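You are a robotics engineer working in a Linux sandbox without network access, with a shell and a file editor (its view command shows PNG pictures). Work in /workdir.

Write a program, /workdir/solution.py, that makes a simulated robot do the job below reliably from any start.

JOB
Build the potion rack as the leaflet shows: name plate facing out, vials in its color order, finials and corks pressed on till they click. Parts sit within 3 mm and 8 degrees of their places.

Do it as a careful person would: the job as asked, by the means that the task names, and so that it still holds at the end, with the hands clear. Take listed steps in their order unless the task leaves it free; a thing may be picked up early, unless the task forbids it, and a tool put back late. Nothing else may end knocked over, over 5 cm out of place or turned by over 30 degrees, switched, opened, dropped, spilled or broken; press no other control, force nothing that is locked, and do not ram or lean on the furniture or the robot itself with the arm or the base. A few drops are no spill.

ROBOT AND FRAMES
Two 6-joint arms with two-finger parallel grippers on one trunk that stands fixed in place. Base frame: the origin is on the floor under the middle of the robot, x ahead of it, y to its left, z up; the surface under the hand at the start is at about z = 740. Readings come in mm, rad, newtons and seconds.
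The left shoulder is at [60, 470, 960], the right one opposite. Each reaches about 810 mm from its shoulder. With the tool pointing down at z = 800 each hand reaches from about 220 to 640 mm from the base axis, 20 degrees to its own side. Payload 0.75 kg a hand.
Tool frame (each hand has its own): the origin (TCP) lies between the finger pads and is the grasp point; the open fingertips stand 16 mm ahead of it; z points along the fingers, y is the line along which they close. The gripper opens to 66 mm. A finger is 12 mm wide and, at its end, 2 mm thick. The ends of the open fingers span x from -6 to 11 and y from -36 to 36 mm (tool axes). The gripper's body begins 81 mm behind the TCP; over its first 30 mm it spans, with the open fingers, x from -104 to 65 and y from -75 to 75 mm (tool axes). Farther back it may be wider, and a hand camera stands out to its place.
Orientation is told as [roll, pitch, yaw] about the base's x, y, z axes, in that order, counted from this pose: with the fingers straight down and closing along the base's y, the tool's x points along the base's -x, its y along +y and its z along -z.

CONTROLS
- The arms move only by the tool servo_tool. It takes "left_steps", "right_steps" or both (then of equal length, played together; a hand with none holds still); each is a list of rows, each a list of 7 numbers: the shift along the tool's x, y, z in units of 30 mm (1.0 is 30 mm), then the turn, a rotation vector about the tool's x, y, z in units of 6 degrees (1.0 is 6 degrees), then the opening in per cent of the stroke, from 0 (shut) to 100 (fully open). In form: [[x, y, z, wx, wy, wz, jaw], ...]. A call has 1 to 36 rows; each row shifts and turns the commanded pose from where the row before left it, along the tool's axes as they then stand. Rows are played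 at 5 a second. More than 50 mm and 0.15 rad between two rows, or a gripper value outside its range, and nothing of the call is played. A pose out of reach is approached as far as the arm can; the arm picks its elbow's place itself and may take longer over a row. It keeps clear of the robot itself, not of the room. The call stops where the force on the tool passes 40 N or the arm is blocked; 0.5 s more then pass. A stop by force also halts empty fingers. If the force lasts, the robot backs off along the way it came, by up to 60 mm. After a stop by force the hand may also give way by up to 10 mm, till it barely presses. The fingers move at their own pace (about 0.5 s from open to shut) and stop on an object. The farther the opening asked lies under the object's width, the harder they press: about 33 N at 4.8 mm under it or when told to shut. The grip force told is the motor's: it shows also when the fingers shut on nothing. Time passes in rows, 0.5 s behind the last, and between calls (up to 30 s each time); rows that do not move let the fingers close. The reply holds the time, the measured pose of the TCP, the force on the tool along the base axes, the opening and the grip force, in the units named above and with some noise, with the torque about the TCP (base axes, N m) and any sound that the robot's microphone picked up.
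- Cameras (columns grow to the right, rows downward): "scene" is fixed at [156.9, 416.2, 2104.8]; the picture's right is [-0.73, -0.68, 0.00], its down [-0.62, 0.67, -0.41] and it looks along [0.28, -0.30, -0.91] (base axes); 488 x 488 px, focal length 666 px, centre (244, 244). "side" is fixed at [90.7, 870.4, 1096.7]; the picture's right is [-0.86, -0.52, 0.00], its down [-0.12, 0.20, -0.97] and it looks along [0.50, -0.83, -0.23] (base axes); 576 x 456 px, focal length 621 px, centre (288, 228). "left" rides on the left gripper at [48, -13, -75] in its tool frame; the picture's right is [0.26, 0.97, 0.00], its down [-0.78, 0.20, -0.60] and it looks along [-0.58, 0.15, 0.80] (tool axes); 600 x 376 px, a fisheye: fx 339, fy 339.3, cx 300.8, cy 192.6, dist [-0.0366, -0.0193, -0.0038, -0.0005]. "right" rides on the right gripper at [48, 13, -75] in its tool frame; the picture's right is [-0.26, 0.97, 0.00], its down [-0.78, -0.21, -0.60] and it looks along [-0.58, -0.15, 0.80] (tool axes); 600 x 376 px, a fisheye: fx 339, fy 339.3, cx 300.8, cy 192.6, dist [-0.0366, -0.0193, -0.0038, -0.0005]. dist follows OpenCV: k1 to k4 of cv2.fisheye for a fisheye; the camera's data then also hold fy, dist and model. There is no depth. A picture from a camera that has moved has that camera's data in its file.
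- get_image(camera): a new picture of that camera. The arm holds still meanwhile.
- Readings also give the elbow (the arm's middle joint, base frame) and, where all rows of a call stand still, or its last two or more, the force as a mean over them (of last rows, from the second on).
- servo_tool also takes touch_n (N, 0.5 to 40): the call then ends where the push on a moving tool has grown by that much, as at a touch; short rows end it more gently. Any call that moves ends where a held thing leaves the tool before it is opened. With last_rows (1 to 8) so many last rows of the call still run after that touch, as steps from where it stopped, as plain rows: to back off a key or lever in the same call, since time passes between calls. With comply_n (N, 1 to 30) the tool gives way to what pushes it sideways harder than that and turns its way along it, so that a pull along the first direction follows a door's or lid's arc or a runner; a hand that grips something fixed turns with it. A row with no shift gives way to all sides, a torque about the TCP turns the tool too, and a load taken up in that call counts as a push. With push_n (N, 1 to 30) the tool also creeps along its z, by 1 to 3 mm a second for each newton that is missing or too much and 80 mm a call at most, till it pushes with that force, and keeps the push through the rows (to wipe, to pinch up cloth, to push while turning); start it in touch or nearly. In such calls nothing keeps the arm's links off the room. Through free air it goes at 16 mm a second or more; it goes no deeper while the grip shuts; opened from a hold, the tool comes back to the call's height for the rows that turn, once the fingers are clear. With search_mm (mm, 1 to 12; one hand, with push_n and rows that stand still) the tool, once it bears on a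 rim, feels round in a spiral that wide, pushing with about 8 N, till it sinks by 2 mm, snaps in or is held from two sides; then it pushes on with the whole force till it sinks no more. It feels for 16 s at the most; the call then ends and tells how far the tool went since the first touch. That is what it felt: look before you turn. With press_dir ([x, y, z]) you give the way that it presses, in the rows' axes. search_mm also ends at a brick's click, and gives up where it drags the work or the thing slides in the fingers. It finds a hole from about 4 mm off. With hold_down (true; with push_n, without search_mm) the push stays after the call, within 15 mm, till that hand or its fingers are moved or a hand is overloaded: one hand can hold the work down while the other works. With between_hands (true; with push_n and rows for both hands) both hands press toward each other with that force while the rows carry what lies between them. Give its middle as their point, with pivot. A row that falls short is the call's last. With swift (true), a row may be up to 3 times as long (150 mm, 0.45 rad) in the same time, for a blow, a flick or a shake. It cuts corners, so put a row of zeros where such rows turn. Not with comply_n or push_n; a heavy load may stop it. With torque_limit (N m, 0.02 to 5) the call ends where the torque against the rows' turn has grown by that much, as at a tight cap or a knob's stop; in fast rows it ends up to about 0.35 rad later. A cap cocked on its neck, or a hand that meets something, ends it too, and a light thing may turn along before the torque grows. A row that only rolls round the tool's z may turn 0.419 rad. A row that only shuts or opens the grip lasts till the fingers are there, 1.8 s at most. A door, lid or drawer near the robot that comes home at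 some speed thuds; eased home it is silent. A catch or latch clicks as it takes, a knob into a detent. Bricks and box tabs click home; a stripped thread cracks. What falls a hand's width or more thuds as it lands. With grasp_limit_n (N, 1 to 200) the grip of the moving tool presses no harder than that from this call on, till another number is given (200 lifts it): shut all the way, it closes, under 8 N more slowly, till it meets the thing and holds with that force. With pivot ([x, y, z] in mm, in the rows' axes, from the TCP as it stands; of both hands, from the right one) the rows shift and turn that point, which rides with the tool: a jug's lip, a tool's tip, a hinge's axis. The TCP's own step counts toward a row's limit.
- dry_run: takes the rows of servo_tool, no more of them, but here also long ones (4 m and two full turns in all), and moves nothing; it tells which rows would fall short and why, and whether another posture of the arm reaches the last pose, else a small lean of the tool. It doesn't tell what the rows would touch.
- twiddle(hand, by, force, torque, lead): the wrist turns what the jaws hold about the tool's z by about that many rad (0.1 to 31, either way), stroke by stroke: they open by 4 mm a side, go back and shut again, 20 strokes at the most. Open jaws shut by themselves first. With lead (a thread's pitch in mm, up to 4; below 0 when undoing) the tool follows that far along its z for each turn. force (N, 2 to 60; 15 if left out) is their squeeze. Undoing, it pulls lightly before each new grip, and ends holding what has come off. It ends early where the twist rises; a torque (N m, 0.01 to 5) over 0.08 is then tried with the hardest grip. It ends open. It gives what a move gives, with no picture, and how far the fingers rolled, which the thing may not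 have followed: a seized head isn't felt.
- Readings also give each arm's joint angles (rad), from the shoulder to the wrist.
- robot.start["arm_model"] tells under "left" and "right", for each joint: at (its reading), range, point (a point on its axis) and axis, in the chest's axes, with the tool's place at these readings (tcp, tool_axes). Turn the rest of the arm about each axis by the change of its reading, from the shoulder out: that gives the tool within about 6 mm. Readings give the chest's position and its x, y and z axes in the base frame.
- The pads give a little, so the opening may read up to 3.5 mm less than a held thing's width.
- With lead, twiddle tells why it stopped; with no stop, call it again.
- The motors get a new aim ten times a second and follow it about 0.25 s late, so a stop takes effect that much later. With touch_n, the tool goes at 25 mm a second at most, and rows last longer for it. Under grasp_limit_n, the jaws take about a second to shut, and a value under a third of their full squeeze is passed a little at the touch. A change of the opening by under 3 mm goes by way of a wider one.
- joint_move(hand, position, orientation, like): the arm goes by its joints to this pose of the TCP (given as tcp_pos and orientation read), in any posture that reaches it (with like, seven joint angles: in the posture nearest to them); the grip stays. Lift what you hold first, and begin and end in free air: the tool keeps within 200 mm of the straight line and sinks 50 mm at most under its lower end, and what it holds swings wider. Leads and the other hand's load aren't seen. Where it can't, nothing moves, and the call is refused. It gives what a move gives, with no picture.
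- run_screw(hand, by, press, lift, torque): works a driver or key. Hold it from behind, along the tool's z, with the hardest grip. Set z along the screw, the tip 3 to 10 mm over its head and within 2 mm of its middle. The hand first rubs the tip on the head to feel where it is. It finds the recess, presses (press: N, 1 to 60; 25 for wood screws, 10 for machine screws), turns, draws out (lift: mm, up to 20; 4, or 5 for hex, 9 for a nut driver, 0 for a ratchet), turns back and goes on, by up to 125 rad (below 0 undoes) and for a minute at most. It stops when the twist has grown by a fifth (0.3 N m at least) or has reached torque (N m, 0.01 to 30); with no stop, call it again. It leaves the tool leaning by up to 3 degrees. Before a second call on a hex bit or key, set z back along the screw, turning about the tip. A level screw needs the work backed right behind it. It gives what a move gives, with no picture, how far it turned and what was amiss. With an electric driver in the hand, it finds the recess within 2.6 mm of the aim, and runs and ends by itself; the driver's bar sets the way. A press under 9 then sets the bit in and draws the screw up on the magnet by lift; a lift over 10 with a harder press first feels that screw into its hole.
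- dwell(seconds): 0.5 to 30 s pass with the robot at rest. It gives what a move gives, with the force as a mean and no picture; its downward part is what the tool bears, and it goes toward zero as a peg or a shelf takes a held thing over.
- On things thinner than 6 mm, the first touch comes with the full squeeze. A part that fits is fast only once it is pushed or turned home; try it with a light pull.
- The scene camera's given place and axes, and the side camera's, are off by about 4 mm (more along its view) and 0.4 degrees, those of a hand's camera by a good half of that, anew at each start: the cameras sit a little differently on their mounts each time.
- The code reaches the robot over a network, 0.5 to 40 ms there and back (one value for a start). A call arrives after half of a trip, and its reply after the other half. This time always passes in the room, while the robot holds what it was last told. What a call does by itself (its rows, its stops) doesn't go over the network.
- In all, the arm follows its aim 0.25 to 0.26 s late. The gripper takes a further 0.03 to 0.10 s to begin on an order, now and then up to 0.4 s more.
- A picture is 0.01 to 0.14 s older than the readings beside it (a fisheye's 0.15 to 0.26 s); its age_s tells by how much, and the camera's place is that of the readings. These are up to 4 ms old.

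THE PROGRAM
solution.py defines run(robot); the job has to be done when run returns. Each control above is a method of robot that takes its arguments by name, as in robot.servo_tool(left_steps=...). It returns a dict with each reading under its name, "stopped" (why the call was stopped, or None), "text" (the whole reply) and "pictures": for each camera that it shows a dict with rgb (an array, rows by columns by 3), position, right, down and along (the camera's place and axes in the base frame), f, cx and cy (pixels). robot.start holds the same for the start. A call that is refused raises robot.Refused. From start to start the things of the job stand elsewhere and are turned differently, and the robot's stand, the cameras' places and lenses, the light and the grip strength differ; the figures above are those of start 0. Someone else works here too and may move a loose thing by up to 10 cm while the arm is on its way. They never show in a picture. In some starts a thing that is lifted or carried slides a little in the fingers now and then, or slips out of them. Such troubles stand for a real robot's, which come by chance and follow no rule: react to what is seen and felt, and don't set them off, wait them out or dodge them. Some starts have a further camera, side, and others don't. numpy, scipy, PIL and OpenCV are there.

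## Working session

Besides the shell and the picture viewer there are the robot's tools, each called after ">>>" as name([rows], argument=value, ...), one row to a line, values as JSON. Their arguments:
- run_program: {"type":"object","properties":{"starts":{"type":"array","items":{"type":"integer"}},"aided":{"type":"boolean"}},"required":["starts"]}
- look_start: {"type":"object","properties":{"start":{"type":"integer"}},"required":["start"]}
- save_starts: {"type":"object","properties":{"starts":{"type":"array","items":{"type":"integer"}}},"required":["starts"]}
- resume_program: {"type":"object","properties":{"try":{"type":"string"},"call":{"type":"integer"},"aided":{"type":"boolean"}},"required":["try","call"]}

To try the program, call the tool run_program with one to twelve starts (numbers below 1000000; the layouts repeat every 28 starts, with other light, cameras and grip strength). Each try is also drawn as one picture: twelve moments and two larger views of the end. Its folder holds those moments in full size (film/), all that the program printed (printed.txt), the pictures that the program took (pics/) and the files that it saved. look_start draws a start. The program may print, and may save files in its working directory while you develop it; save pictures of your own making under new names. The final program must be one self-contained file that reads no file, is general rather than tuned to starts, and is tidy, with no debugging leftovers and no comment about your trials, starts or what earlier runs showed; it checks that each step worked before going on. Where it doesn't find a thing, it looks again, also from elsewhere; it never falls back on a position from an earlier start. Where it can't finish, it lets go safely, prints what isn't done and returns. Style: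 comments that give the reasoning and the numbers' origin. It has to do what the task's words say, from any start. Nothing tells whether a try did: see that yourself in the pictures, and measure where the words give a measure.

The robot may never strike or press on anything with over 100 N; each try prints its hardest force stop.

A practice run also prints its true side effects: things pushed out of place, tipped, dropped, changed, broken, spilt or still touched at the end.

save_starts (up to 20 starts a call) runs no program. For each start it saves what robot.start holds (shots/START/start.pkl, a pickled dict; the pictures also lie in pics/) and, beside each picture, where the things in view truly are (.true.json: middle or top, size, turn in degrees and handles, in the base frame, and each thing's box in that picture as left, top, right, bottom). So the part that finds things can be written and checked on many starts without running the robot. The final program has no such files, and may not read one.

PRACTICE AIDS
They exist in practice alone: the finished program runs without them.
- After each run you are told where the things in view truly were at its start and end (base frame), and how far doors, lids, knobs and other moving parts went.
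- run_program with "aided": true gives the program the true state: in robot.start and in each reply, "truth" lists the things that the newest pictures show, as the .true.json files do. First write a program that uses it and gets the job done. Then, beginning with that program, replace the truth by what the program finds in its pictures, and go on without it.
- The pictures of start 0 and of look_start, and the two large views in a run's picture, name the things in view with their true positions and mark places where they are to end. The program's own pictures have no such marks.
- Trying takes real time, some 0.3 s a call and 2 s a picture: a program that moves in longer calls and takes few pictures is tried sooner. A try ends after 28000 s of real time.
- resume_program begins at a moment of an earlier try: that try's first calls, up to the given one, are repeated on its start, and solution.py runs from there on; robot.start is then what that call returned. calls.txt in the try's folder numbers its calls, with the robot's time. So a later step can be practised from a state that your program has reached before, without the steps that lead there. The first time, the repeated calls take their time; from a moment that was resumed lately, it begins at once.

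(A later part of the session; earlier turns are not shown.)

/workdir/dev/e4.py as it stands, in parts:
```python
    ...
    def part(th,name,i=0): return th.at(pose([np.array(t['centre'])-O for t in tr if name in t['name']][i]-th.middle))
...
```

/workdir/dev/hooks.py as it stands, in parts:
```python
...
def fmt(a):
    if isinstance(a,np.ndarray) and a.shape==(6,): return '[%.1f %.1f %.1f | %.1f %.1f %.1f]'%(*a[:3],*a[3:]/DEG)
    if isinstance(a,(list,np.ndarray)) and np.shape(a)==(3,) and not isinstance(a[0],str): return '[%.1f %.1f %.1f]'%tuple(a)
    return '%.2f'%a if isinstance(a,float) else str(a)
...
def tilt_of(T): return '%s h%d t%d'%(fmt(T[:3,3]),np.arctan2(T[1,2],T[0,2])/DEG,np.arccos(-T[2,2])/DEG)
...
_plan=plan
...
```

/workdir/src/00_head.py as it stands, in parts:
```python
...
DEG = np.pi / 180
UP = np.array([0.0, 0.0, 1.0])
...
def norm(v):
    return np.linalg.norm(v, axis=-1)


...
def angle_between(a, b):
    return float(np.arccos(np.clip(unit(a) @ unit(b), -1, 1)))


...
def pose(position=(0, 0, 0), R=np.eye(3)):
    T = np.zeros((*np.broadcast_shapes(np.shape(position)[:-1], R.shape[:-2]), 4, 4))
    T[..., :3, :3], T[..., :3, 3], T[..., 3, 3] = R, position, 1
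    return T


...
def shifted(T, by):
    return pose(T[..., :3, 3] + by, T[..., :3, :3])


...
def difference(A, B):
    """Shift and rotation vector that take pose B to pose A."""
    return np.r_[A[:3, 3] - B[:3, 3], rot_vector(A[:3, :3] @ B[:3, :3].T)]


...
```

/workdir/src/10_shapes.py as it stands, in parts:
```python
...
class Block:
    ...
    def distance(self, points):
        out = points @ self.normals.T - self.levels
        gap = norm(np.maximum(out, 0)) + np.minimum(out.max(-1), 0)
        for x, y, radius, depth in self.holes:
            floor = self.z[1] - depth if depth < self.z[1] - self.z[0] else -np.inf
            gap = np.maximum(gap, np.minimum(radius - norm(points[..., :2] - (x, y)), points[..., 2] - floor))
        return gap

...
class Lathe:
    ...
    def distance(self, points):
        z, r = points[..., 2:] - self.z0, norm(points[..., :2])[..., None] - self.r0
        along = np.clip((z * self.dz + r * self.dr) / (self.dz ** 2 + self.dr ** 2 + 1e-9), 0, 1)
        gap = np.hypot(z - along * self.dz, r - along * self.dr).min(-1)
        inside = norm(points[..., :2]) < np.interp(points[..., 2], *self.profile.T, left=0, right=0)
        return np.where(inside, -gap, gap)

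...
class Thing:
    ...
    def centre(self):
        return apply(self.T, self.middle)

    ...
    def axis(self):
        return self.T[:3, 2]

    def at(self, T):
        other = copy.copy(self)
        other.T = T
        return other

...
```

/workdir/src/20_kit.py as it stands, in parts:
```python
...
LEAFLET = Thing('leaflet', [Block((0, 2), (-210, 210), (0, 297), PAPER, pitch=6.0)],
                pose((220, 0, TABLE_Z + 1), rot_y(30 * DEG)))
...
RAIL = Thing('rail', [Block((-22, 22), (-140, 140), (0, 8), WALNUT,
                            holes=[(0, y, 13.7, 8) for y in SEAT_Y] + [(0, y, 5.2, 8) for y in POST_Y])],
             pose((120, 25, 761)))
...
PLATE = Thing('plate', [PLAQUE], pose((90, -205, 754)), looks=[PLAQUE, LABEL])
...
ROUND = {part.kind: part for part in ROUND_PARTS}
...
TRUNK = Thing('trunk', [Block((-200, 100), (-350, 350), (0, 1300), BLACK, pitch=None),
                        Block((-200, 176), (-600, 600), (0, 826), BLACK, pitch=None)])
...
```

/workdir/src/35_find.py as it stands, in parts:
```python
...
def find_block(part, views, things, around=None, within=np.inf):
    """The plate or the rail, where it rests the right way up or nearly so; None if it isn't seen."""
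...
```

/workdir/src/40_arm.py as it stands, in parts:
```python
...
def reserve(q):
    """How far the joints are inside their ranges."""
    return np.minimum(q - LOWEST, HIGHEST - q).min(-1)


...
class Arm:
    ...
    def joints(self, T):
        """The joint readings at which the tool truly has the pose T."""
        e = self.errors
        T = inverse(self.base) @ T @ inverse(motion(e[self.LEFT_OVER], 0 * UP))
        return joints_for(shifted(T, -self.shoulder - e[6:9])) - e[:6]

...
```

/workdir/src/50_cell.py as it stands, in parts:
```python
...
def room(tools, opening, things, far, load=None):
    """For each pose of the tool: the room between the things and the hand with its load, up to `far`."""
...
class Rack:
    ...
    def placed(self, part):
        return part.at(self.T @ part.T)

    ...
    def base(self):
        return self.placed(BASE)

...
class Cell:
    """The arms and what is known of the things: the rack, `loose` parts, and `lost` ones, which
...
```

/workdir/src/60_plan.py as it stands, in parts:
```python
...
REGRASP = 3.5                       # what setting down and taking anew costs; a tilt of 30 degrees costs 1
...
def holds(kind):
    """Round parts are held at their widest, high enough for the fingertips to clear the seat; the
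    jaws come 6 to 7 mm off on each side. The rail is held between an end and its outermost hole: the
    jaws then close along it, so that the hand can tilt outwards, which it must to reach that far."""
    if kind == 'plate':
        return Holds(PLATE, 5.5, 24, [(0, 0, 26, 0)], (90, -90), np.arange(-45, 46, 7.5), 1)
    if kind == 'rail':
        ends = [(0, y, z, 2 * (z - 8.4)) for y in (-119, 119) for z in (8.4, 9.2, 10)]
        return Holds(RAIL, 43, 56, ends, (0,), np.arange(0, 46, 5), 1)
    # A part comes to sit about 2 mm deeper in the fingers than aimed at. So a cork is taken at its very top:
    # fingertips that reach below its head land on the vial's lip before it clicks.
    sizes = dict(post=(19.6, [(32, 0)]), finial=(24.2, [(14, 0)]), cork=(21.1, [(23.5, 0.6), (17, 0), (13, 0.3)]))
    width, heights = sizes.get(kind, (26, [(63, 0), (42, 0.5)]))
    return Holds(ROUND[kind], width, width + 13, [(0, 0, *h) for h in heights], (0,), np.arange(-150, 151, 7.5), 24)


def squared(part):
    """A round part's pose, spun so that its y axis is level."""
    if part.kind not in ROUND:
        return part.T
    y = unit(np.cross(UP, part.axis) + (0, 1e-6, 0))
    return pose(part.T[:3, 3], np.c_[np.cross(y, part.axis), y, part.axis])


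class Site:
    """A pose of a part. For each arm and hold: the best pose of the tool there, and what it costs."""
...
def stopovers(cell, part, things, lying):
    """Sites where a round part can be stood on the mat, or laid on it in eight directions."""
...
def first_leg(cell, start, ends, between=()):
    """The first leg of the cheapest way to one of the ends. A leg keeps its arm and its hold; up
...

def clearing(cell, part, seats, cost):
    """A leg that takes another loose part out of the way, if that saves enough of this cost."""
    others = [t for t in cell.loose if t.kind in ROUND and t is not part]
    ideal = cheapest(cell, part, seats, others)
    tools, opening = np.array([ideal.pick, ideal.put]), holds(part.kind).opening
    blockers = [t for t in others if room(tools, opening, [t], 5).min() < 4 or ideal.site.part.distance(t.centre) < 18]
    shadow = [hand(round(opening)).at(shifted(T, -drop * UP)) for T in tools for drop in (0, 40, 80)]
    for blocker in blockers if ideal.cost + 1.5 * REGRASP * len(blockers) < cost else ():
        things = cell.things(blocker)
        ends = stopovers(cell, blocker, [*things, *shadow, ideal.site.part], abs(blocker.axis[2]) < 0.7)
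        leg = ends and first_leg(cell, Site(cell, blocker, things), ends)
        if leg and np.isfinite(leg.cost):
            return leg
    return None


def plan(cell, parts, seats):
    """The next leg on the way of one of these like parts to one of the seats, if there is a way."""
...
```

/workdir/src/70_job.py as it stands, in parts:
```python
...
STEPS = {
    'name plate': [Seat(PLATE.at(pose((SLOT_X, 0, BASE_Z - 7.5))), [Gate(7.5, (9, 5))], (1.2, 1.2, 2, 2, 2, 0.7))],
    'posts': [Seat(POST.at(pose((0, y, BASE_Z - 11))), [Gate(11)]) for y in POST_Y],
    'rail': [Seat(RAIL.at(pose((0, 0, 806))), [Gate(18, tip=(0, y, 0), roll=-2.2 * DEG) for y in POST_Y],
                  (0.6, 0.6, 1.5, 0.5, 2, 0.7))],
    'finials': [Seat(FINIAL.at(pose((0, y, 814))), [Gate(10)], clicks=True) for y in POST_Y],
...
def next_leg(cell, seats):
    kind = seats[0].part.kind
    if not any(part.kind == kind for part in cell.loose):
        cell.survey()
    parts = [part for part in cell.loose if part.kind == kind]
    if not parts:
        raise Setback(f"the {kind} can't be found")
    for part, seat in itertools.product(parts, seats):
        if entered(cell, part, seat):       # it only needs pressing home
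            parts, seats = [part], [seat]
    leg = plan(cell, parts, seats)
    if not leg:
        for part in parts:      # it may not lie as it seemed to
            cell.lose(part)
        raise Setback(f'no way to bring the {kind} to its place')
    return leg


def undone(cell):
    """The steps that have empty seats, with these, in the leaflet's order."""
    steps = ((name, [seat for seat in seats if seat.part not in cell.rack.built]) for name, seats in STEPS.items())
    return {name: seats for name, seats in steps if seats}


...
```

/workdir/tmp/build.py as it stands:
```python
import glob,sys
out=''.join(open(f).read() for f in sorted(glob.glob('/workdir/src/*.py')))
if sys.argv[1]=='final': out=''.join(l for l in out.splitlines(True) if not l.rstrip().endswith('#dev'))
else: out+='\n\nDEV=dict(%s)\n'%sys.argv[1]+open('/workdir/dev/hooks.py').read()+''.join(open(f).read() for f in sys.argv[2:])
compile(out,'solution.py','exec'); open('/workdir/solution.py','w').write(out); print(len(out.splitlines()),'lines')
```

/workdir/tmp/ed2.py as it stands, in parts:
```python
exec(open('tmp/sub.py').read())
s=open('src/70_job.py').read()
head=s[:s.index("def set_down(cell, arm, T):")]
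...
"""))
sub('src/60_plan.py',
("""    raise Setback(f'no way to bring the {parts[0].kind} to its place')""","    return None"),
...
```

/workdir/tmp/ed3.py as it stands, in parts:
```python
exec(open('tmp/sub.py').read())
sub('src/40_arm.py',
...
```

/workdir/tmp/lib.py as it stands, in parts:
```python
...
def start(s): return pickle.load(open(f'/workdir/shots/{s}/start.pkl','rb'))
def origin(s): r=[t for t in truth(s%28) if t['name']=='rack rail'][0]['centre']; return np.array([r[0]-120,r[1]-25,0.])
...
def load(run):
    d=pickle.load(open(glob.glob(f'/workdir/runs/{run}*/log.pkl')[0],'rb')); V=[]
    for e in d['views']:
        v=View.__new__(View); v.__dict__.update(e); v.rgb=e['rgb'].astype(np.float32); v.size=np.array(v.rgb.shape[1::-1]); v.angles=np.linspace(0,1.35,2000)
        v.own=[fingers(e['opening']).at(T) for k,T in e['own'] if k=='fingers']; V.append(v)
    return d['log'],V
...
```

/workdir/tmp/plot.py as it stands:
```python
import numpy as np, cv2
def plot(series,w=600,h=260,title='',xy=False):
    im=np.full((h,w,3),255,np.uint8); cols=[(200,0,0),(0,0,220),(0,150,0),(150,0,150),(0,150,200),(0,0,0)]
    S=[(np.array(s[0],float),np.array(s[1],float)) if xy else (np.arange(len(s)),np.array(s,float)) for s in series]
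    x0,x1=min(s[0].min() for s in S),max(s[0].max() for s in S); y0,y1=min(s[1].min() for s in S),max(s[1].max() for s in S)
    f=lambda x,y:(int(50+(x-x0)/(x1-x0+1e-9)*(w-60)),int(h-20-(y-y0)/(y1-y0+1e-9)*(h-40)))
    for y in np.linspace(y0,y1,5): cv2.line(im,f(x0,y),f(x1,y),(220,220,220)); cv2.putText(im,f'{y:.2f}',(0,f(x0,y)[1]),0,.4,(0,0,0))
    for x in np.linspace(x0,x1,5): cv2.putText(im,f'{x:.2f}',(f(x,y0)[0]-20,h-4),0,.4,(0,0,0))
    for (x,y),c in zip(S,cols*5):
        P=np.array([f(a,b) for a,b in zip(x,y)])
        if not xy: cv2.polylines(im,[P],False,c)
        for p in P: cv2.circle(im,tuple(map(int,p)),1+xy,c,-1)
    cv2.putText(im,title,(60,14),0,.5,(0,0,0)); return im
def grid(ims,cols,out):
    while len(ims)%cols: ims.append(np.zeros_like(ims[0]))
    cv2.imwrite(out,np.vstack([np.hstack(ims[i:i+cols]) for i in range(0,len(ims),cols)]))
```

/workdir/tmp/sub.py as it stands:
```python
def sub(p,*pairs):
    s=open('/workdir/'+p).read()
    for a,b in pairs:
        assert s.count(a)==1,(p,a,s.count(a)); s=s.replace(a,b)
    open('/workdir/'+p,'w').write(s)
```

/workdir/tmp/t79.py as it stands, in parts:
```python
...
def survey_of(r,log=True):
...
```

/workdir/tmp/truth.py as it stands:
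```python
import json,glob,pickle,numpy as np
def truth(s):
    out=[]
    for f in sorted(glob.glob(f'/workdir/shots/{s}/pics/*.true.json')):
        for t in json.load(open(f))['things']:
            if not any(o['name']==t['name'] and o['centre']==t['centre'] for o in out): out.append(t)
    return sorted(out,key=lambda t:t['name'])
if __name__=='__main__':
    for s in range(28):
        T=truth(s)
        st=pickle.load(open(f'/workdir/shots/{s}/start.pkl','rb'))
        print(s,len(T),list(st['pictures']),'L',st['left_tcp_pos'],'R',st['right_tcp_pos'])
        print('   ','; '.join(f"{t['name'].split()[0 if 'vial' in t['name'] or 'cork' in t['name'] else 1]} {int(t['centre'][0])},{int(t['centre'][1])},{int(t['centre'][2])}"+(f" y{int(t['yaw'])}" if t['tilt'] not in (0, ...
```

```bash
cd /workdir && cat tmp/lib.py | head -60; cat > tmp/t41.py <<'E'
# plan whole jobs offline on surveyed layouts
exec(open('tmp/lib.py').read()); exec(open('dev/hooks.py').read())
class Fake:
    def __init__(s,st): s.start=st
def offline(s):
    st=start(s%28); cell=Cell(Fake(st)); cell.base=cell.arms[0].base=cell.arms[1].base=pose(-origin(s)); cell.furniture.append(TRUNK.at(cell.base)); found=pickle.load(open(f'tmp/found{s}.pkl','rb'))
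    cell.furniture.append(LEAFLET.at(found[0][1])); cell.loose+=[ROUND[k].at(T) for k,T in found[1:]]; cell.lost=[]
    return cell
if __name__=='__main__':
  for s in map(int,sys.argv[1:]):
    cell=offline(s); t00=time.time(); out=[]; n=0
    for name,seats in STEPS.items():
        free=list(seats); kind=seats[0].part.kind
        for _ in range(20):
            if not free: break
            t=time.time()
            leg=_plan(cell,[p for p in cell.loose if p.kind==kind],free); n+=1
            if not leg: out.append(f'   !! no plan {kind} '+str([(fmt(p.centre),fmt(p.axis)) for p in cell.loose if p.kind==kind])); break
            if leg.cost>4 or not leg.site.seat: out.append(f'  {leg.part.kind:7s}{fmt(leg.part.centre):22s} T{angle_between(leg.part.axis,UP)/DEG:3.0f} {leg.arm.side[0]} c{leg.cost:4.1f} {tilt_of(leg.pick).split("] ")[1]:10s} -> {tilt_of(leg.put):32s} {"SEAT" if leg.site.seat else "T%d"%(angle_between(leg.site.part.axis,UP)/DEG)} {time.time()-t:.1f}s')
            cell.loose.remove(leg.part)
            if leg.site.seat: cell.rack.built.append(leg.site.seat.part); free=[f for f in free if f is not leg.site.seat]
            else: cell.loose.append(leg.site.part)
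    print(s,s%28,origin(s),n,'legs %.0fs'%(time.time()-t00)); print('\n'.join(out))
E
export OMP_NUM_THREADS=1; (timeout 550 python3 tmp/t41.py 28 29 30 33 35 37 > tmp/o1.txt 2>&1 &  timeout 550 python3 tmp/t41.py 44 46 47 48 49 55 > tmp/o2.txt 2>&1; wait); cat tmp/o1.txt tmp/o2.txt
```

```text
import glob,pickle,sys,time,json
for _f in sorted(glob.glob('/workdir/src/*.py')): exec(compile(open(_f).read(),_f,'exec'))
np.set_printoptions(precision=2,suppress=True,linewidth=200)
sys.path.append('/workdir/tmp')
from plot import plot,grid
from truth import truth
def start(s): return pickle.load(open(f'/workdir/shots/{s}/start.pkl','rb'))
def origin(s): r=[t for t in truth(s%28) if t['name']=='rack rail'][0]['centre']; return np.array([r[0]-120,r[1]-25,0.])
def read_pose(r,h): return pose(r[h+'_tcp_pos'],Rotation.from_euler('xyz',r[h+'_orientation']).as_matrix()@np.diag([-1.,1,-1]))
def draw(v,fits=(),sc=1,box=None,gamma=1,text=None):
    x0,y0,x1,y1=box or (0,0,*v.size)
    M=np.array([[sc,0,(0.5-x0)*sc-.5],[0,sc,(0.5-y0)*sc-.5]],np.float32)
    im=cv2.warpAffine((255*(np.clip(v.rgb,0,255)/255)**gamma).astype(np.uint8),M,(int((x1-x0)*sc),int((y1-y0)*sc)),flags=cv2.INTER_CUBIC)
    for f in fits:
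        if hasattr(f,'found'):
            for q,g in zip(f.pixels,f.found): cv2.circle(im,tuple(np.rint((q+.5-(x0,y0))*sc-.5).astype(int)),1,(0,255,0) if g else(255,0,0),-1)
    if text: cv2.putText(im,text,(3,14),0,.45,(0,0,0),3);cv2.putText(im,text,(3,14),0,.45,(255,255,0))
    return im[...,::-1].copy()
def load(run):
    d=pickle.load(open(glob.glob(f'/workdir/runs/{run}*/log.pkl')[0],'rb')); V=[]
    for e in d['views']:
        v=View.__new__(View); v.__dict__.update(e); v.rgb=e['rgb'].astype(np.float32); v.size=np.array(v.rgb.shape[1::-1]); v.angles=np.linspace(0,1.35,2000)
        v.own=[fingers(e['opening']).at(T) for k,T in e['own'] if k=='fingers']; V.append(v)
    return d['log'],V
def crop(v,c,half=50,px=400,R=None):
    "a pinhole view at c, upright in the world"
    z=unit(np.array(c)-v.eye); x=unit(np.cross(z,UP if R is None else R)); y=np.cross(z,x); g=(np.arange(px)+.5-px/2)*2*half/px
    P=np.array(c)+g[None,:,None]*x+g[:,None,None]*y
    im=cv2.remap(v.rgb,v.project(P).astype(np.float32),None,cv2.INTER_CUBIC)
    def proj(X): d=np.asarray(X)-v.eye; d=d*(norm(np.array(c)-v.eye)/(d@z))[...,None]; return np.stack([d@x,d@y],-1)*px/2/half+px/2-.5
    return np.clip(im,0,255).astype(np.uint8)[...,::-1].copy(),proj
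KINDS={t.kind:t for t in(RAIL,PLATE,POST,FINIAL,STOPPER,*VIALS.values())}
def overlay(v,things,sc=1,box=None,gamma=.8,text=None,col=(0,255,255)):
    im=draw(v,sc=sc,box=box,gamma=gamma,text=text); x0,y0=(box or (0,0))[:2]
    for t in things:
        for s in t.looks:
            e=s.edges(apply(inverse(t.T),v.eye))
            if not len(e): continue
            P=apply(t.T,e[:,:3]); P=P[trace([t],v.eye,unit(P-v.eye))[0]>norm(P-v.eye)-1.5]
            for q in v.project(P): cv2.circle(im,tuple(np.rint((q+.5-(x0,y0))*sc-.5).astype(int)),0 if sc<1.5 else 1,col,-1)
    return im
SURVEYS=(28,29,30,33,35,37,44,46,47,48,49,55)
def kind_of(name): return [k for k in KINDS if k in name.split()][0]
def true_things(s):
    "upright/inverted parts as Things (tilted ones get .odd)"
    out=[]
    for t in truth(s%28):
        k=KINDS[kind_of(t['name'])]; c=np.array(t['centre'])-origin(s)
        if k.kind in('rail','plate'): th=k.at(k.T)
        else:
            R=rot_y(np.pi if t['tilt']==180 else 0); th=k.at(pose(c-R@k.middle,R))
        th.odd=5<t['tilt']<175; th.tilt=t['tilt']; out.append(th)
    return out
28 0 [530.  35.   0.] 18 legs 21s
  post   [-177.9 217.5 773.0]   T  0 l c 6.7 h-55 t45   -> [-4.2 -114.7 794.2] h-60 t45     SEAT 0.6s
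  rail   [120.0 25.0 765.0]     T  0 l c 7.4 h0 t24     -> [-1.1 119.0 825.4] h0 t24        SEAT 0.1s
  finial [133.7 -326.9 765.5]   T  0 r c 4.7 h-40 t22   -> [-6.2 -122.0 835.2] h0 t22       SEAT 0.5s
  blue   [208.4 333.0 784.0]    T  0 l c 5.0 h-10 t29   -> [-0.5 -41.2 838.3] h-75 t29      SEAT 0.8s
  purple [56.7 235.3 795.0]     T  0 l c 4.6 h-108 t0   -> [-111.0 0.0 823.0] h0 t0         T0 1.0s
  cork   [-194.4 -217.3 752.0]  T180 r c19.5 h-55 t59   -> [-114.0 -6.1 767.8] h89 t30      T90 10.7s
  cork   [-114.0 0.0 761.5]     T 90 l c 6.9 h-90 t45   -> [-4.2 43.0 876.0] h0 t45         SEAT 1.3s
29 1 [430.  35.   0.] 19 legs 37s
  cork   [180.7 -214.7 752.0]   T  0 r c 1.2 h49 t14    -> [-113.2 -210.0 782.4] h0 t14     T0 8.0s
  finial [195.6 -188.6 752.0]   T 91 r c13.3 h0 t21     -> [-106.3 -78.0 770.2] h179 t22    T90 4.2s
  finial [-114.0 -78.0 763.0]   T 90 l c 5.6 h0 t45     -> [7.3 126.2 832.2] h-150 t45      SEAT 0.6s
  cork   [-194.4 -192.2 752.0]  T180 l c19.7 h-115 t44  -> [-114.0 7.5 765.7] h-90 t45      T90 14.4s
  cork   [-114.0 0.0 761.5]     T 90 r c 6.9 h89 t45    -> [-2.1 39.3 876.0] h59 t45        SEAT 1.7s
30 2 [480. -15.   0.] 18 legs 8s
  rail   [120.0 25.0 765.0]     T  0 l c 6.9 h0 t14     -> [0.6 119.0 824.7] h0 t14         SEAT 0.0s
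  finial [133.0 -228.4 766.5]   T  0 r c 3.8 h49 t7     -> [-109.9 -42.0 773.5] h180 t7     T0 0.6s
  purple [-4.8 252.3 795.0]     T  0 l c 3.7 h49 t7     -> [-117.6 -39.9 822.5] h-29 t7     T0 1.0s
33 5 [530. -65.   0.] 20 legs 17s
  rail   [120.0 25.0 765.0]     T  0 r c 8.0 h0 t29     -> [-1.9 -119.0 825.3] h0 t29       SEAT 0.0s
  finial [-110.3 -149.1 766.5]  T  0 r c 4.7 h64 t37    -> [-3.9 115.2 833.3] h59 t37       SEAT 0.5s
  yellow [-168.9 271.8 784.0]   T  0 l c 5.0 h-108 t0   -> [-111.9 80.1 823.0] h0 t0        T0 0.8s
  green  [28.3 380.2 754.1]     T 91 l c13.2 h-3 t15    -> [-115.0 78.0 773.0] h0 t0        T90 6.3s
  green  [-114.0 78.0 764.0]    T 90 r c 4.9 h0 t45     -> [-4.2 -7.3 833.2] h59 t45        SEAT 0.8s
  blue   [-31.7 385.9 754.1]    T 91 l c 8.5 h-91 t45   -> [-114.0 8.5 818.2] h-90 t45      T0 1.5s
  purple [-134.5 374.5 784.0]   T  0 l c 3.6 h-108 t0   -> [-111.9 80.1 823.0] h0 t0        T0 0.9s
35 7 [480.  35.   0.] 19 legs 17s
  purple [125.2 204.9 795.0]    T  0 l c 0.1 h34 t7     -> [-117.6 -15.9 822.5] h-29 t7     T0 1.6s
  rail   [120.0 25.0 765.0]     T  0 l c 4.6 h0 t9      -> [1.4 119.0 824.6] h0 t9          SEAT 0.0s
  finial [179.3 -190.3 755.5]   T  0 r c 7.1 h19 t29    -> [-115.9 -96.0 774.3] h0 t29      T0 0.9s
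  blue   [210.7 166.8 778.1]    T 50 l c11.3 h-1 t39    -> [-125.3 114.7 773.0] h135 t0     T90 7.0s
  blue   [-114.0 126.0 764.0]   T 90 r c 5.1 h45 t37    -> [-0.0 -52.0 832.1] h89 t52       SEAT 0.9s
  cork   [95.1 -325.2 763.0]    T  0 r c 4.0 h-10 t37   -> [-1.5 40.3 876.5] h59 t37        SEAT 0.2s
37 9 [430.  35.   0.] 19 legs 43s
  rail   [120.0 25.0 765.0]     T  0 r c 7.3 h0 t19     -> [-0.3 -119.0 825.5] h0 t19       SEAT 0.1s
  finial [190.5 -285.5 751.4]   T 89 r c11.7 h-7 t8     -> [-114.3 0.0 772.3] h180 t7       T90 4.2s
  finial [-114.0 0.0 763.0]     T 90 l c 5.6 h0 t45     -> [2.2 130.2 832.2] h-105 t45      SEAT 0.7s
  cork   [-23.3 -369.0 752.0]   T180 r c19.7 h-85 t44   -> [-114.0 -7.5 765.7] h89 t45      T90 14.6s
  cork   [-114.0 0.0 761.5]     T 90 l c 6.9 h-90 t45   -> [-4.2 86.0 876.0] h0 t45         SEAT 2.2s
  cork   [177.6 -210.7 750.0]   T 66 r c13.6 h1 t23     -> [-108.0 -162.0 770.5] h-134 t0   T90 13.0s
  cork   [-114.0 -156.0 761.5]  T 90 r c 6.9 h135 t45   -> [-2.1 39.3 876.0] h59 t45        SEAT 1.8s
44 16 [480. -15.   0.] 18 legs 19s
  post   [212.1 275.7 749.3]    T 91 l c19.0 h-3 t28    -> [-105.1 90.0 770.6] h180 t30     T90 4.3s
  post   [-108.0 90.0 760.8]    T 90 l c 7.0 h0 t60     -> [0.0 129.1 796.3] h-90 t29       SEAT 1.0s
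  rail   [120.0 25.0 765.0]     T  0 l c 6.9 h0 t19     -> [-0.3 119.0 825.5] h0 t19        SEAT 0.0s
   !! no plan red [('[210.3 118.4 757.0]', '[1.0 0.1 0.1]')]
  blue   [-182.7 256.1 784.0]   T  0 l c 4.3 h64 t37    -> [0.0 -35.1 834.3] h-90 t37       SEAT 0.2s
  purple [36.9 235.1 795.0]     T  0 l c 3.5 h-108 t0   -> [-111.0 12.0 823.0] h0 t0        T0 1.0s
46 18 [480. -15.   0.] 17 legs 10s
  rail   [120.0 25.0 765.0]     T  0 l c 6.9 h0 t19     -> [-0.3 119.0 825.5] h0 t19        SEAT 0.0s
  blue   [-123.8 349.1 784.0]   T  0 l c 3.8 h49 t7     -> [-112.9 -20.0 822.5] h-105 t7    T0 1.0s
47 19 [430.  35.   0.] 17 legs 24s
  post   [-81.4 378.3 750.5]    T 90 l c 6.3 h-91 t45   -> [0.0 -117.8 798.5] h-90 t45      SEAT 0.6s
  cork   [191.5 34.6 750.0]     T 90 l c22.1 h-25 t32   -> [-115.5 -154.5 767.8] h-45 t30   T90 14.5s
  cork   [-114.0 -156.0 761.5]  T 90 r c 6.9 h135 t45   -> [-2.1 82.3 876.0] h59 t45        SEAT 1.9s
48 20 [480.  35.   0.] 17 legs 19s
  post   [209.3 109.2 752.3]    T 83 l c22.8 h-3 t44    -> [-107.7 84.3 766.6] h-135 t37    T90 3.5s
  post   [-114.0 78.0 760.8]    T 90 l c 7.5 h45 t45    -> [-7.3 -117.8 794.2] h-29 t45     SEAT 0.8s
  rail   [120.0 25.0 765.0]     T  0 l c 4.6 h0 t9      -> [1.4 119.0 824.6] h0 t9          SEAT 0.0s
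   !! no plan blue [('[45.3 375.6 753.3]', '[-0.1 1.0 -0.0]')]
  cork   [177.0 -140.6 752.0]   T  0 r c 6.9 h19 t44    -> [-2.1 82.3 876.0] h59 t45        SEAT 1.3s
49 21 [480.  35.   0.] 18 legs 25s
  red    [109.8 233.2 795.0]    T  0 l c 0.0 h-108 t0   -> [-111.1 120.8 823.0] h0 t0       T0 4.0s
  rail   [120.0 25.0 765.0]     T  0 l c 4.6 h0 t9      -> [1.4 119.0 824.6] h0 t9          SEAT 0.0s
  cork   [191.8 -149.5 749.6]   T 89 r c23.5 h22 t40    -> [-112.0 -158.0 766.8] h135 t37   T90 12.0s
  cork   [-114.0 -156.0 761.5]  T 90 r c 6.9 h-45 t45   -> [-2.1 -3.7 876.0] h59 t45        SEAT 1.6s
55 27 [480. -15.   0.] 19 legs 25s
  rail   [120.0 25.0 765.0]     T  0 l c 6.9 h0 t14     -> [0.6 119.0 824.7] h0 t14         SEAT 0.0s
  finial [-20.2 -241.4 766.5]   T  0 r c 3.6 h-108 t0   -> [-111.0 -30.0 774.0] h0 t0       T0 0.7s
  blue   [164.5 297.0 794.0]    T  0 l c 4.0 h4 t7      -> [-110.4 2.1 822.5] h-150 t7      T0 0.9s
  purple [-153.8 345.9 784.0]   T  0 l c 3.5 h-108 t0   -> [-111.0 0.0 823.0] h0 t0         T0 1.0s
  cork   [-130.4 -356.3 750.3]  T 90 r c 7.2 h95 t45    -> [-7.3 81.8 871.7] h29 t45        SEAT 3.2s
   !! no plan cork [('[63.8 -40.0 763.0]', '[0.0 0.0 1.0]')]
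```

```bash
cd /workdir && cat > tmp/t81.py <<'E'
exec(open('tmp/t41.py').read().split("if __name__")[0])
def why(cell,part,n=6):
    things=cell.things(part); way=holds(part.kind); tools=squared(part)@way.tools
    tilt, roll = np.arccos(np.clip(-tools[..., 2, 2], -1, 1)), np.arcsin(abs(tools[..., 2, 1]))
    print(part.kind,part.centre,part.axis,'leaflet',[t.T[:3,3] for t in cell.furniture if t.kind=='leaflet'])
    for arm in cell.arms:
        q=arm.joints(tools); r=np.minimum(reserve(q),reserve(arm.joints(shifted(tools,50*UP)))+.06); ok=(r>0)&(tilt<76*DEG)&(roll<31*DEG)&np.isfinite(way.costs)
        print(arm.side,ok.sum())
        if ok.any():
            free=room(tools[ok],way.opening,things,6); k=np.argsort(-free)[:n]
            for i in k:
                T=tools[ok][i]; print('  ',tilt_of(T),'roll %.0f'%(roll[ok][i]/DEG),'free %.1f'%free[i],'res %.2f'%r[ok][i],[(t.kind,round(float(room(T[None],way.opening,[t],6)[0]),1)) for t in things if room(T[None],way.opening,[t],6)<5])
def upto(cell,name):
    for k,seats in STEPS.items():
        if k==name: break
        for s in seats:
            cell.rack.built.append(s.part)
            c=[p for p in cell.loose if p.kind==s.part.kind]
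            if c: cell.loose.remove(c[0])
if __name__=='__main__':
  for s,name,kind,at in((44,'red vial','red',(210,118)),(48,'blue vial','blue',(45,375)),(55,'corks','cork',(64,-40))):
    cell=offline(s); upto(cell,name); part=min([p for p in cell.loose if p.kind==kind],key=lambda p:norm(p.centre[:2]-at))
    print(s,[(t['name'],np.array(t['centre'])-origin(s),t['tilt'],t['yaw']) for t in truth(s%28) if kind in t['name'] and norm((np.array(t['centre'])-origin(s))[:2]-at)<20]); why(cell,part)
E
export OMP_NUM_THREADS=1; timeout 500 python3 tmp/t81.py
```

```text
44 [('red vial', array([209., 119., 757.]), 85, 98.0)]
red [210.26 118.39 757.01] [1.   0.06 0.08] leaflet [array([250.93,  31.33, 741.  ])]
left 4
   [200.6 121.0 761.7] h-34 t45 roll 30 free -1.1 res 0.00 [('table', -1.0), ('board', -0.1), ('board', -1.1)]
   [204.3 122.5 764.3] h-27 t50 roll 30 free -3.1 res 0.01 [('table', -1.0), ('board', -3.1), ('board', -1.1)]
   [202.2 121.9 763.2] h-16 t62 roll 30 free -9.6 res 0.02 [('table', -9.6), ('board', -8.0), ('board', -4.0), ('bar', -6.6), ('finial', 3.0)]
   [199.0 119.3 758.8] h-16 t62 roll 30 free -19.0 res 0.01 [('table', -19.0), ('board', -8.0), ('board', -4.0), ('bar', -12.0), ('rail', 3.0), ('finial', -3.0)]
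right 0
48 [('blue vial', array([ 46., 376., 753.]), 90, -173.0)]
blue [ 45.34 375.62 753.34] [-0.13  0.99 -0.01] leaflet [array([227.69,  11.68, 741.  ])]
left 301
   [45.6 365.1 757.6] h82 t46 roll 15 free -4.5 res 0.28 [('table', 0.0), ('board', -1.0), ('board', -2.0), ('bar', -4.5), ('basket', 3.0), ('basket', -4.2)]
   [43.4 366.3 758.9] h55 t40 roll 30 free -4.5 res 0.47 [('table', -4.0), ('board', 0.5), ('board', 0.9), ('bar', -4.5), ('basket', 3.0), ('basket', -2.0), ('purple', -3.6)]
   [39.2 402.0 757.6] h-49 t47 roll 30 free -5.0 res 0.49 [('table', -5.0), ('basket', -3.0), ('basket', -1.0), ('purple', 2.9)]
   [38.8 401.2 758.4] h-42 t42 roll 30 free -5.0 res 0.33 [('table', -5.0), ('basket', -2.0), ('basket', -1.0), ('purple', -3.1)]
   [45.2 365.7 758.6] h78 t39 roll 15 free -5.2 res 0.36 [('table', 0.0), ('bar', -2.2), ('basket', 3.0), ('basket', -5.2), ('purple', 2.9)]
   [44.9 366.5 759.6] h72 t32 roll 15 free -5.2 res 0.43 [('table', 0.0), ('bar', -0.1), ('basket', 3.0), ('basket', -5.2), ('purple', -3.1)]
right 0
55 [('cork stopper', array([ 64., -40., 763.]), 0, 49.0)]
cork [ 63.8  -40.01 763.  ] [0. 0. 1.] leaflet [array([225.01, -59.28, 741.  ])]
left 73
   [60.0 -38.2 783.0] h-25 t44 roll 0 free -12.6 res 0.03 [('plate', -5.0), ('rail', -6.5), ('red', -4.0), ('yellow', -12.0), ('green', -12.6), ('blue', -12.1), ('purple', -2.0)]
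   [59.4 -33.5 779.8] h-55 t37 roll 0 free -13.0 res 0.03 [('post', 4.0), ('rail', -6.0), ('finial', 0.0), ('red', -11.0), ('yellow', -10.0), ('green', -13.0), ('blue', -6.2)]
   [59.4 -33.5 769.3] h-55 t37 roll 0 free -13.0 res 0.01 [('board', 4.0), ('bar', -1.2), ('post', 1.0), ('rail', -7.0), ('finial', 0.0), ('red', -12.0), ('yellow', -10.0), ('green', -13.0), ('blue', -7.0)]
   [55.7 -36.1 771.1] h-25 t52 roll 0 free -13.0 res 0.06 [('board', -3.0), ('board', -4.0), ('bar', -4.0), ('plate', -5.0), ('rail', -7.0), ('red', -6.0), ('yellow', -13.0), ('green', -11.0), ('blue', -12.2), ('purple', 4.0)]
   [55.7 -36.1 777.6] h-25 t52 roll 0 free -13.0 res 0.08 [('board', 4.0), ('board', 3.0), ('bar', 2.0), ('plate', -5.0), ('rail', -6.0), ('red', -6.0), ('yellow', -13.0), ('green', -11.0), ('blue', -12.2)]
   [59.0 -37.7 782.4] h-25 t52 roll 0 free -13.0 res 0.07 [('bar', -0.6), ('plate', -5.6), ('rail', -7.0), ('red', -6.0), ('yellow', -13.0), ('green', -11.6), ('blue', -12.2), ('purple', 2.0)]
right 331
   [63.9 -39.4 784.0] h79 t14 roll 0 free -4.0 res 0.00 [('rail', -2.7), ('blue', -0.2), ('purple', -4.0)]
   [63.9 -41.9 783.8] h94 t29 roll 0 free -5.0 res 0.09 [('rail', -3.2), ('finial', -1.0), ('blue', 2.8), ('purple', -5.0)]
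   [63.8 -40.7 784.0] h94 t22 roll 0 free -5.0 res 0.02 [('rail', -2.1), ('blue', 1.8), ('purple', -5.0)]
   [64.3 -46.2 781.7] h94 t22 roll 0 free -5.0 res 0.04 [('rail', -2.2), ('finial', -2.0), ('blue', 2.8), ('purple', -5.0)]
   [63.5 -40.6 784.0] h64 t22 roll 0 free -5.1 res 0.19 [('post', 4.4), ('rail', -5.1), ('finial', -5.0), ('blue', -4.2), ('purple', -4.6)]
   [61.5 -44.7 782.4] h64 t14 roll 0 free -5.2 res 0.10 [('rail', -4.7), ('blue', -5.2), ('purple', -5.0)]
```

```bash
cd /workdir && cat > tmp/e1.py <<'E'
exec(open('tmp/sub.py').read())
sub('src/60_plan.py',
("""    sizes = dict(post=(19.6, [(32, 0)]), finial=(24.2, [(14, 0)]), cork=(21.1, [(23.5, 0.6), (17, 0), (13, 0.3)]))
    width, heights = sizes.get(kind, (26, [(63, 0), (42, 0.5)]))
""","""    sizes = dict(post=(19.6, [(32, 0), (14, 2), (44, 2)]), finial=(24.2, [(14, 0), (7, 2)]),
                 cork=(21.1, [(23.5, 0.6), (17, 0), (13, 0.3)]))
    width, heights = sizes.get(kind, (26, [(63, 0), (42, 0.5), (24, 2), (9, 4)]))
"""),
("""def clearing(cell, part, seats, cost):""",
'''def aside(cell, part, shadow):
    """A leg that takes a part to a free spot, out of the way of the `shadow` of things to come."""
    things = cell.things(part)
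    start = Site(cell, part, things)
    for lying in (False, True):
        ends = stopovers(cell, part, [*things, *shadow], lying)
        leg = ends and first_leg(cell, start, ends)
        if leg and leg.cost < start.costs.min() + REGRASP:
            break
    return leg if leg and np.isfinite(leg.cost) else None


def rescue(cell, coming):
    """A leg that takes a part away from the rack early, if the rack will be in the hand's way when it is due.
    `coming` are the parts that are yet to be built onto the rack, in their order."""
    for part in cell.loose:
        due = max((k for k, other in enumerate(coming) if other.kind == part.kind), default=-1)
        if part.kind in ROUND and part.kind != coming[0].kind and cell.rack.base.distance(part.centre) < 100:
            things, shadow = cell.things(*cell.loose), [cell.rack.placed(other) for other in coming[:due + 1]]
            now, then = (Site(cell, part, t).costs.min() for t in (things, things + shadow))
            leg = then > now + REGRASP and aside(cell, part, shadow)
            if leg:
                return leg
    return None


def clearing(cell, part, seats, cost):'''),
("""        things = cell.things(blocker)
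        ends = stopovers(cell, blocker, [*things, *shadow, ideal.site.part], abs(blocker.axis[2]) < 0.7)
        leg = ends and first_leg(cell, Site(cell, blocker, things), ends)
        if leg and np.isfinite(leg.cost):
            return leg
""","""        leg = aside(cell, blocker, [*shadow, ideal.site.part])
        if leg:
            return leg
"""))
sub('src/70_job.py',("""    leg = plan(cell, parts, seats)
    if not leg:""","""    coming = [seat.part for left in undone(cell).values() for seat in left]
    leg = rescue(cell, coming) or plan(cell, parts, seats)
    if not leg:"""))
sub('tmp/t41.py',("leg=_plan(cell,[p for p in cell.loose if p.kind==kind],free)","leg=rescue(cell,[x.part for l in undone(cell).values() for x in l]); out+=['   rescue']*bool(leg); leg=leg or _plan(cell,[p for p in cell.loose if p.kind==kind],free)"))
E
python3 tmp/e1.py; export OMP_NUM_THREADS=1; (timeout 550 python3 tmp/t41.py 44 48 47 30 > tmp/o1.txt 2>&1 &  timeout 550 python3 tmp/t41.py 55 49 33 35 > tmp/o2.txt 2>&1; wait); cat tmp/o1.txt tmp/o2.txt
```

```text
44 16 [480. -15.   0.] 21 legs 84s
  post   [212.1 275.7 749.3]    T 91 l c19.0 h-3 t28    -> [-105.1 90.0 770.6] h180 t30     T90 13.5s
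  post   [-108.0 90.0 760.8]    T 90 l c 7.0 h0 t60     -> [0.0 129.1 796.3] h-90 t29       SEAT 4.9s
  rail   [120.0 25.0 765.0]     T  0 l c 6.9 h0 t19     -> [-0.3 119.0 825.5] h0 t19        SEAT 2.6s
  red    [210.3 118.4 757.0]    T 85 l c25.1 h-13 t44   -> [-137.1 12.0 773.0] h0 t37       T90 14.8s
  red    [-114.0 12.0 764.0]    T 90 l c 9.4 h-90 t0    -> [-130.0 12.0 773.0] h89 t0       T90 14.8s
  red    [-114.0 12.0 764.0]    T 90 r c 4.9 h0 t45     -> [-4.2 78.7 833.2] h59 t45        SEAT 3.7s
  blue   [-182.7 256.1 784.0]   T  0 l c 3.7 h-108 t0   -> [-111.0 12.0 823.0] h0 t0        T0 3.5s
  purple [36.9 235.1 795.0]     T  0 l c 3.5 h-108 t0   -> [-111.0 12.0 823.0] h0 t0        T0 3.0s
48 20 [480.  35.   0.] 18 legs 52s
  post   [209.3 109.2 752.3]    T 83 l c22.8 h-3 t44    -> [-107.7 84.3 766.6] h-135 t37    T90 11.8s
  post   [-114.0 78.0 760.8]    T 90 l c 7.5 h45 t45    -> [-7.3 -117.8 794.2] h-29 t45     SEAT 3.9s
  rail   [120.0 25.0 765.0]     T  0 l c 4.6 h0 t9      -> [1.4 119.0 824.6] h0 t9          SEAT 1.5s
  blue   [45.3 375.6 753.3]     T 91 l c15.4 h97 t6     -> [-74.9 -0.0 772.5] h179 t7       T90 15.7s
  blue   [-114.0 0.0 764.0]     T 90 r c 4.9 h0 t45     -> [-7.3 -47.2 833.2] h29 t45       SEAT 2.2s
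  cork   [177.0 -140.6 752.0]   T  0 r c 6.9 h19 t44    -> [-2.1 82.3 876.0] h59 t45        SEAT 1.4s
47 19 [430.  35.   0.] 17 legs 49s
  post   [-81.4 378.3 750.5]    T 90 l c 6.3 h-91 t45   -> [0.0 -117.8 798.5] h-90 t45      SEAT 4.2s
  cork   [191.5 34.6 750.0]     T 90 l c22.1 h-25 t32   -> [-115.5 -154.5 767.8] h-45 t30   T90 15.4s
  cork   [-114.0 -156.0 761.5]  T 90 r c 6.9 h135 t45   -> [-2.1 82.3 876.0] h59 t45        SEAT 1.9s
30 2 [480. -15.   0.] 18 legs 20s
  rail   [120.0 25.0 765.0]     T  0 l c 6.9 h0 t14     -> [0.6 119.0 824.7] h0 t14         SEAT 0.8s
  finial [133.0 -228.4 766.5]   T  0 r c 3.8 h49 t7     -> [-109.9 -42.0 773.5] h180 t7     T0 1.6s
  purple [-4.8 252.3 795.0]     T  0 l c 3.7 h49 t7     -> [-117.6 -39.9 822.5] h-29 t7     T0 2.7s
55 27 [480. -15.   0.] 20 legs 37s
   rescue
  cork   [63.8 -40.0 763.0]     T  0 r c 0.6 h19 t14    -> [-108.8 -138.0 775.9] h180 t14   T0 3.6s
  rail   [120.0 25.0 765.0]     T  0 l c 6.9 h0 t14     -> [0.6 119.0 824.7] h0 t14         SEAT 1.6s
  finial [-20.2 -241.4 766.5]   T  0 r c 3.6 h-108 t0   -> [-111.0 -30.0 774.0] h0 t0       T0 2.6s
  blue   [164.5 297.0 794.0]    T  0 l c 4.0 h4 t7      -> [-110.4 2.1 822.5] h-150 t7      T0 2.6s
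  purple [-153.8 345.9 784.0]   T  0 l c 3.5 h-108 t0   -> [-111.0 0.0 823.0] h0 t0         T0 2.9s
  cork   [-130.4 -356.3 750.3]  T 90 r c 7.2 h95 t45    -> [-2.2 77.8 871.7] h75 t45        SEAT 2.9s
49 21 [480.  35.   0.] 18 legs 58s
  red    [109.8 233.2 795.0]    T  0 l c 0.0 h-108 t0   -> [-111.1 120.8 823.0] h0 t0       T0 11.7s
  rail   [120.0 25.0 765.0]     T  0 l c 4.6 h0 t9      -> [1.4 119.0 824.6] h0 t9          SEAT 2.9s
  cork   [191.8 -149.5 749.6]   T 89 r c23.5 h22 t40    -> [-112.0 -158.0 766.8] h135 t37   T90 11.9s
  cork   [-114.0 -156.0 761.5]  T 90 r c 6.9 h-45 t45   -> [-2.1 -3.7 876.0] h59 t45        SEAT 1.6s
33 5 [530. -65.   0.] 20 legs 35s
  rail   [120.0 25.0 765.0]     T  0 r c 8.0 h0 t29     -> [-1.9 -119.0 825.3] h0 t29       SEAT 0.8s
  finial [-110.3 -149.1 766.5]  T  0 r c 4.7 h64 t37    -> [-3.9 115.2 833.3] h59 t37       SEAT 1.3s
  yellow [-168.9 271.8 784.0]   T  0 l c 5.0 h-108 t0   -> [-111.9 80.1 823.0] h0 t0        T0 2.0s
  green  [28.3 380.2 754.1]     T 91 l c12.9 h90 t13    -> [-114.0 103.2 771.9] h-90 t15    T90 12.7s
  green  [-114.0 78.0 764.0]    T 90 r c 4.9 h90 t45    -> [-4.2 -7.3 833.2] h59 t45        SEAT 1.8s
  blue   [-31.7 385.9 754.1]    T 91 l c 8.5 h-91 t45   -> [-114.0 8.5 818.2] h-90 t45      T0 3.2s
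  purple [-134.5 374.5 784.0]   T  0 l c 3.6 h-108 t0   -> [-111.9 80.1 823.0] h0 t0        T0 2.1s
35 7 [480.  35.   0.] 19 legs 46s
  purple [125.2 204.9 795.0]    T  0 l c 0.1 h34 t7     -> [-117.6 -15.9 822.5] h-29 t7     T0 4.2s
  rail   [120.0 25.0 765.0]     T  0 l c 4.6 h0 t9      -> [1.4 119.0 824.6] h0 t9          SEAT 1.4s
  finial [179.3 -190.3 755.5]   T  0 r c 7.1 h19 t29    -> [-115.9 -96.0 774.3] h0 t29      T0 2.9s
  blue   [210.7 166.8 778.1]    T 50 l c11.3 h-1 t39    -> [-125.3 114.7 773.0] h135 t0     T90 15.9s
  blue   [-114.0 126.0 764.0]   T 90 r c 5.1 h45 t37    -> [-0.0 -52.0 832.1] h89 t52       SEAT 3.2s
  cork   [95.1 -325.2 763.0]    T  0 r c 4.0 h-10 t37   -> [-1.5 40.3 876.5] h59 t37        SEAT 0.3s
```

```bash
cd /workdir && cat > tmp/e1.py <<'E'
exec(open('tmp/sub.py').read())
sub('src/60_plan.py',("""            if leg:
                return leg
    return None


def clearing""","""            if leg and leg.site.costs.min() + REGRASP < then:
                return leg
    return None


def clearing"""))
E
python3 tmp/e1.py; cat > tmp/t82.py <<'E'
exec(open('/workdir/tmp/t79.py').read().split("if __name__=='__main__':\n  for r")[0])
for r in sys.argv[1:]:
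    cell,views=survey_of(r,False); 
    for part in (RAIL,PLATE):
        for name,vs,around in (('all',views,None),('near',sorted(views,key=lambda v:norm(v.eye-part.centre))[:3],part.centre+(50,40,0))):
            t=time.time(); f=find_block(part,vs,cell.things(part),around,140 if around is not None else np.inf)
            print(r,part.kind,name,f and np.round(difference(f.T,part.T)/(1,1,1,DEG,DEG,DEG),1),'%.1fs'%(time.time()-t))
E
export OMP_NUM_THREADS=1; (timeout 550 python3 tmp/t82.py 017_start0 017_start13 > tmp/o1.txt 2>&1 &  timeout 550 python3 tmp/t82.py 017_start21 017_start5 > tmp/o2.txt 2>&1; wait); cat tmp/o1.txt tmp/o2.txt
```

```text
017_start0 rail all [ -0.   -0.2  -0.2   0.3   0.1 180. ] 8.3s
017_start0 rail near [  -8.2   20.7   13.5  -11.8    3.5 -178.1] 2.9s
017_start0 plate all None 2.7s
017_start0 plate near [  1.5  -2.1   3.9 -12.1   5.  176.1] 1.0s
017_start13 rail all [-0.  -0.   0.  -0.1 -0.2 -0.1] 8.1s
017_start13 rail near [-1.7 -0.2  1.3  0.7 -0.1  0.9] 2.7s
017_start13 plate all None 2.7s
017_start13 plate near [  5.7   2.7  10.2  -9.7 -17.   -2.6] 1.1s
017_start21 rail all [ -0.1   0.    0.   -0.4   0.1 180. ] 7.9s
017_start21 rail near [  -0.6   -0.2    0.5    0.2    0.6 -179.5] 2.9s
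017_start21 plate all None 2.6s
017_start21 plate near [  0.3   3.4   5.8 -10.7   5.8 175. ] 1.0s
017_start5 rail all [-0.2 -0.1  0.2 -0.1 -0.  -0.1] 8.1s
017_start5 rail near [-101.8    8.4   71.5   49.    13.7   79.4] 2.8s
017_start5 plate all None 2.9s
017_start5 plate near [  0.3   3.2   5.7 -11.1   5.7 175.3] 1.0s
```

```bash
cd /workdir && cp -r src src_bak3 && python3 tmp/build.py "setbacks=6"
```

```text
2201 lines
```

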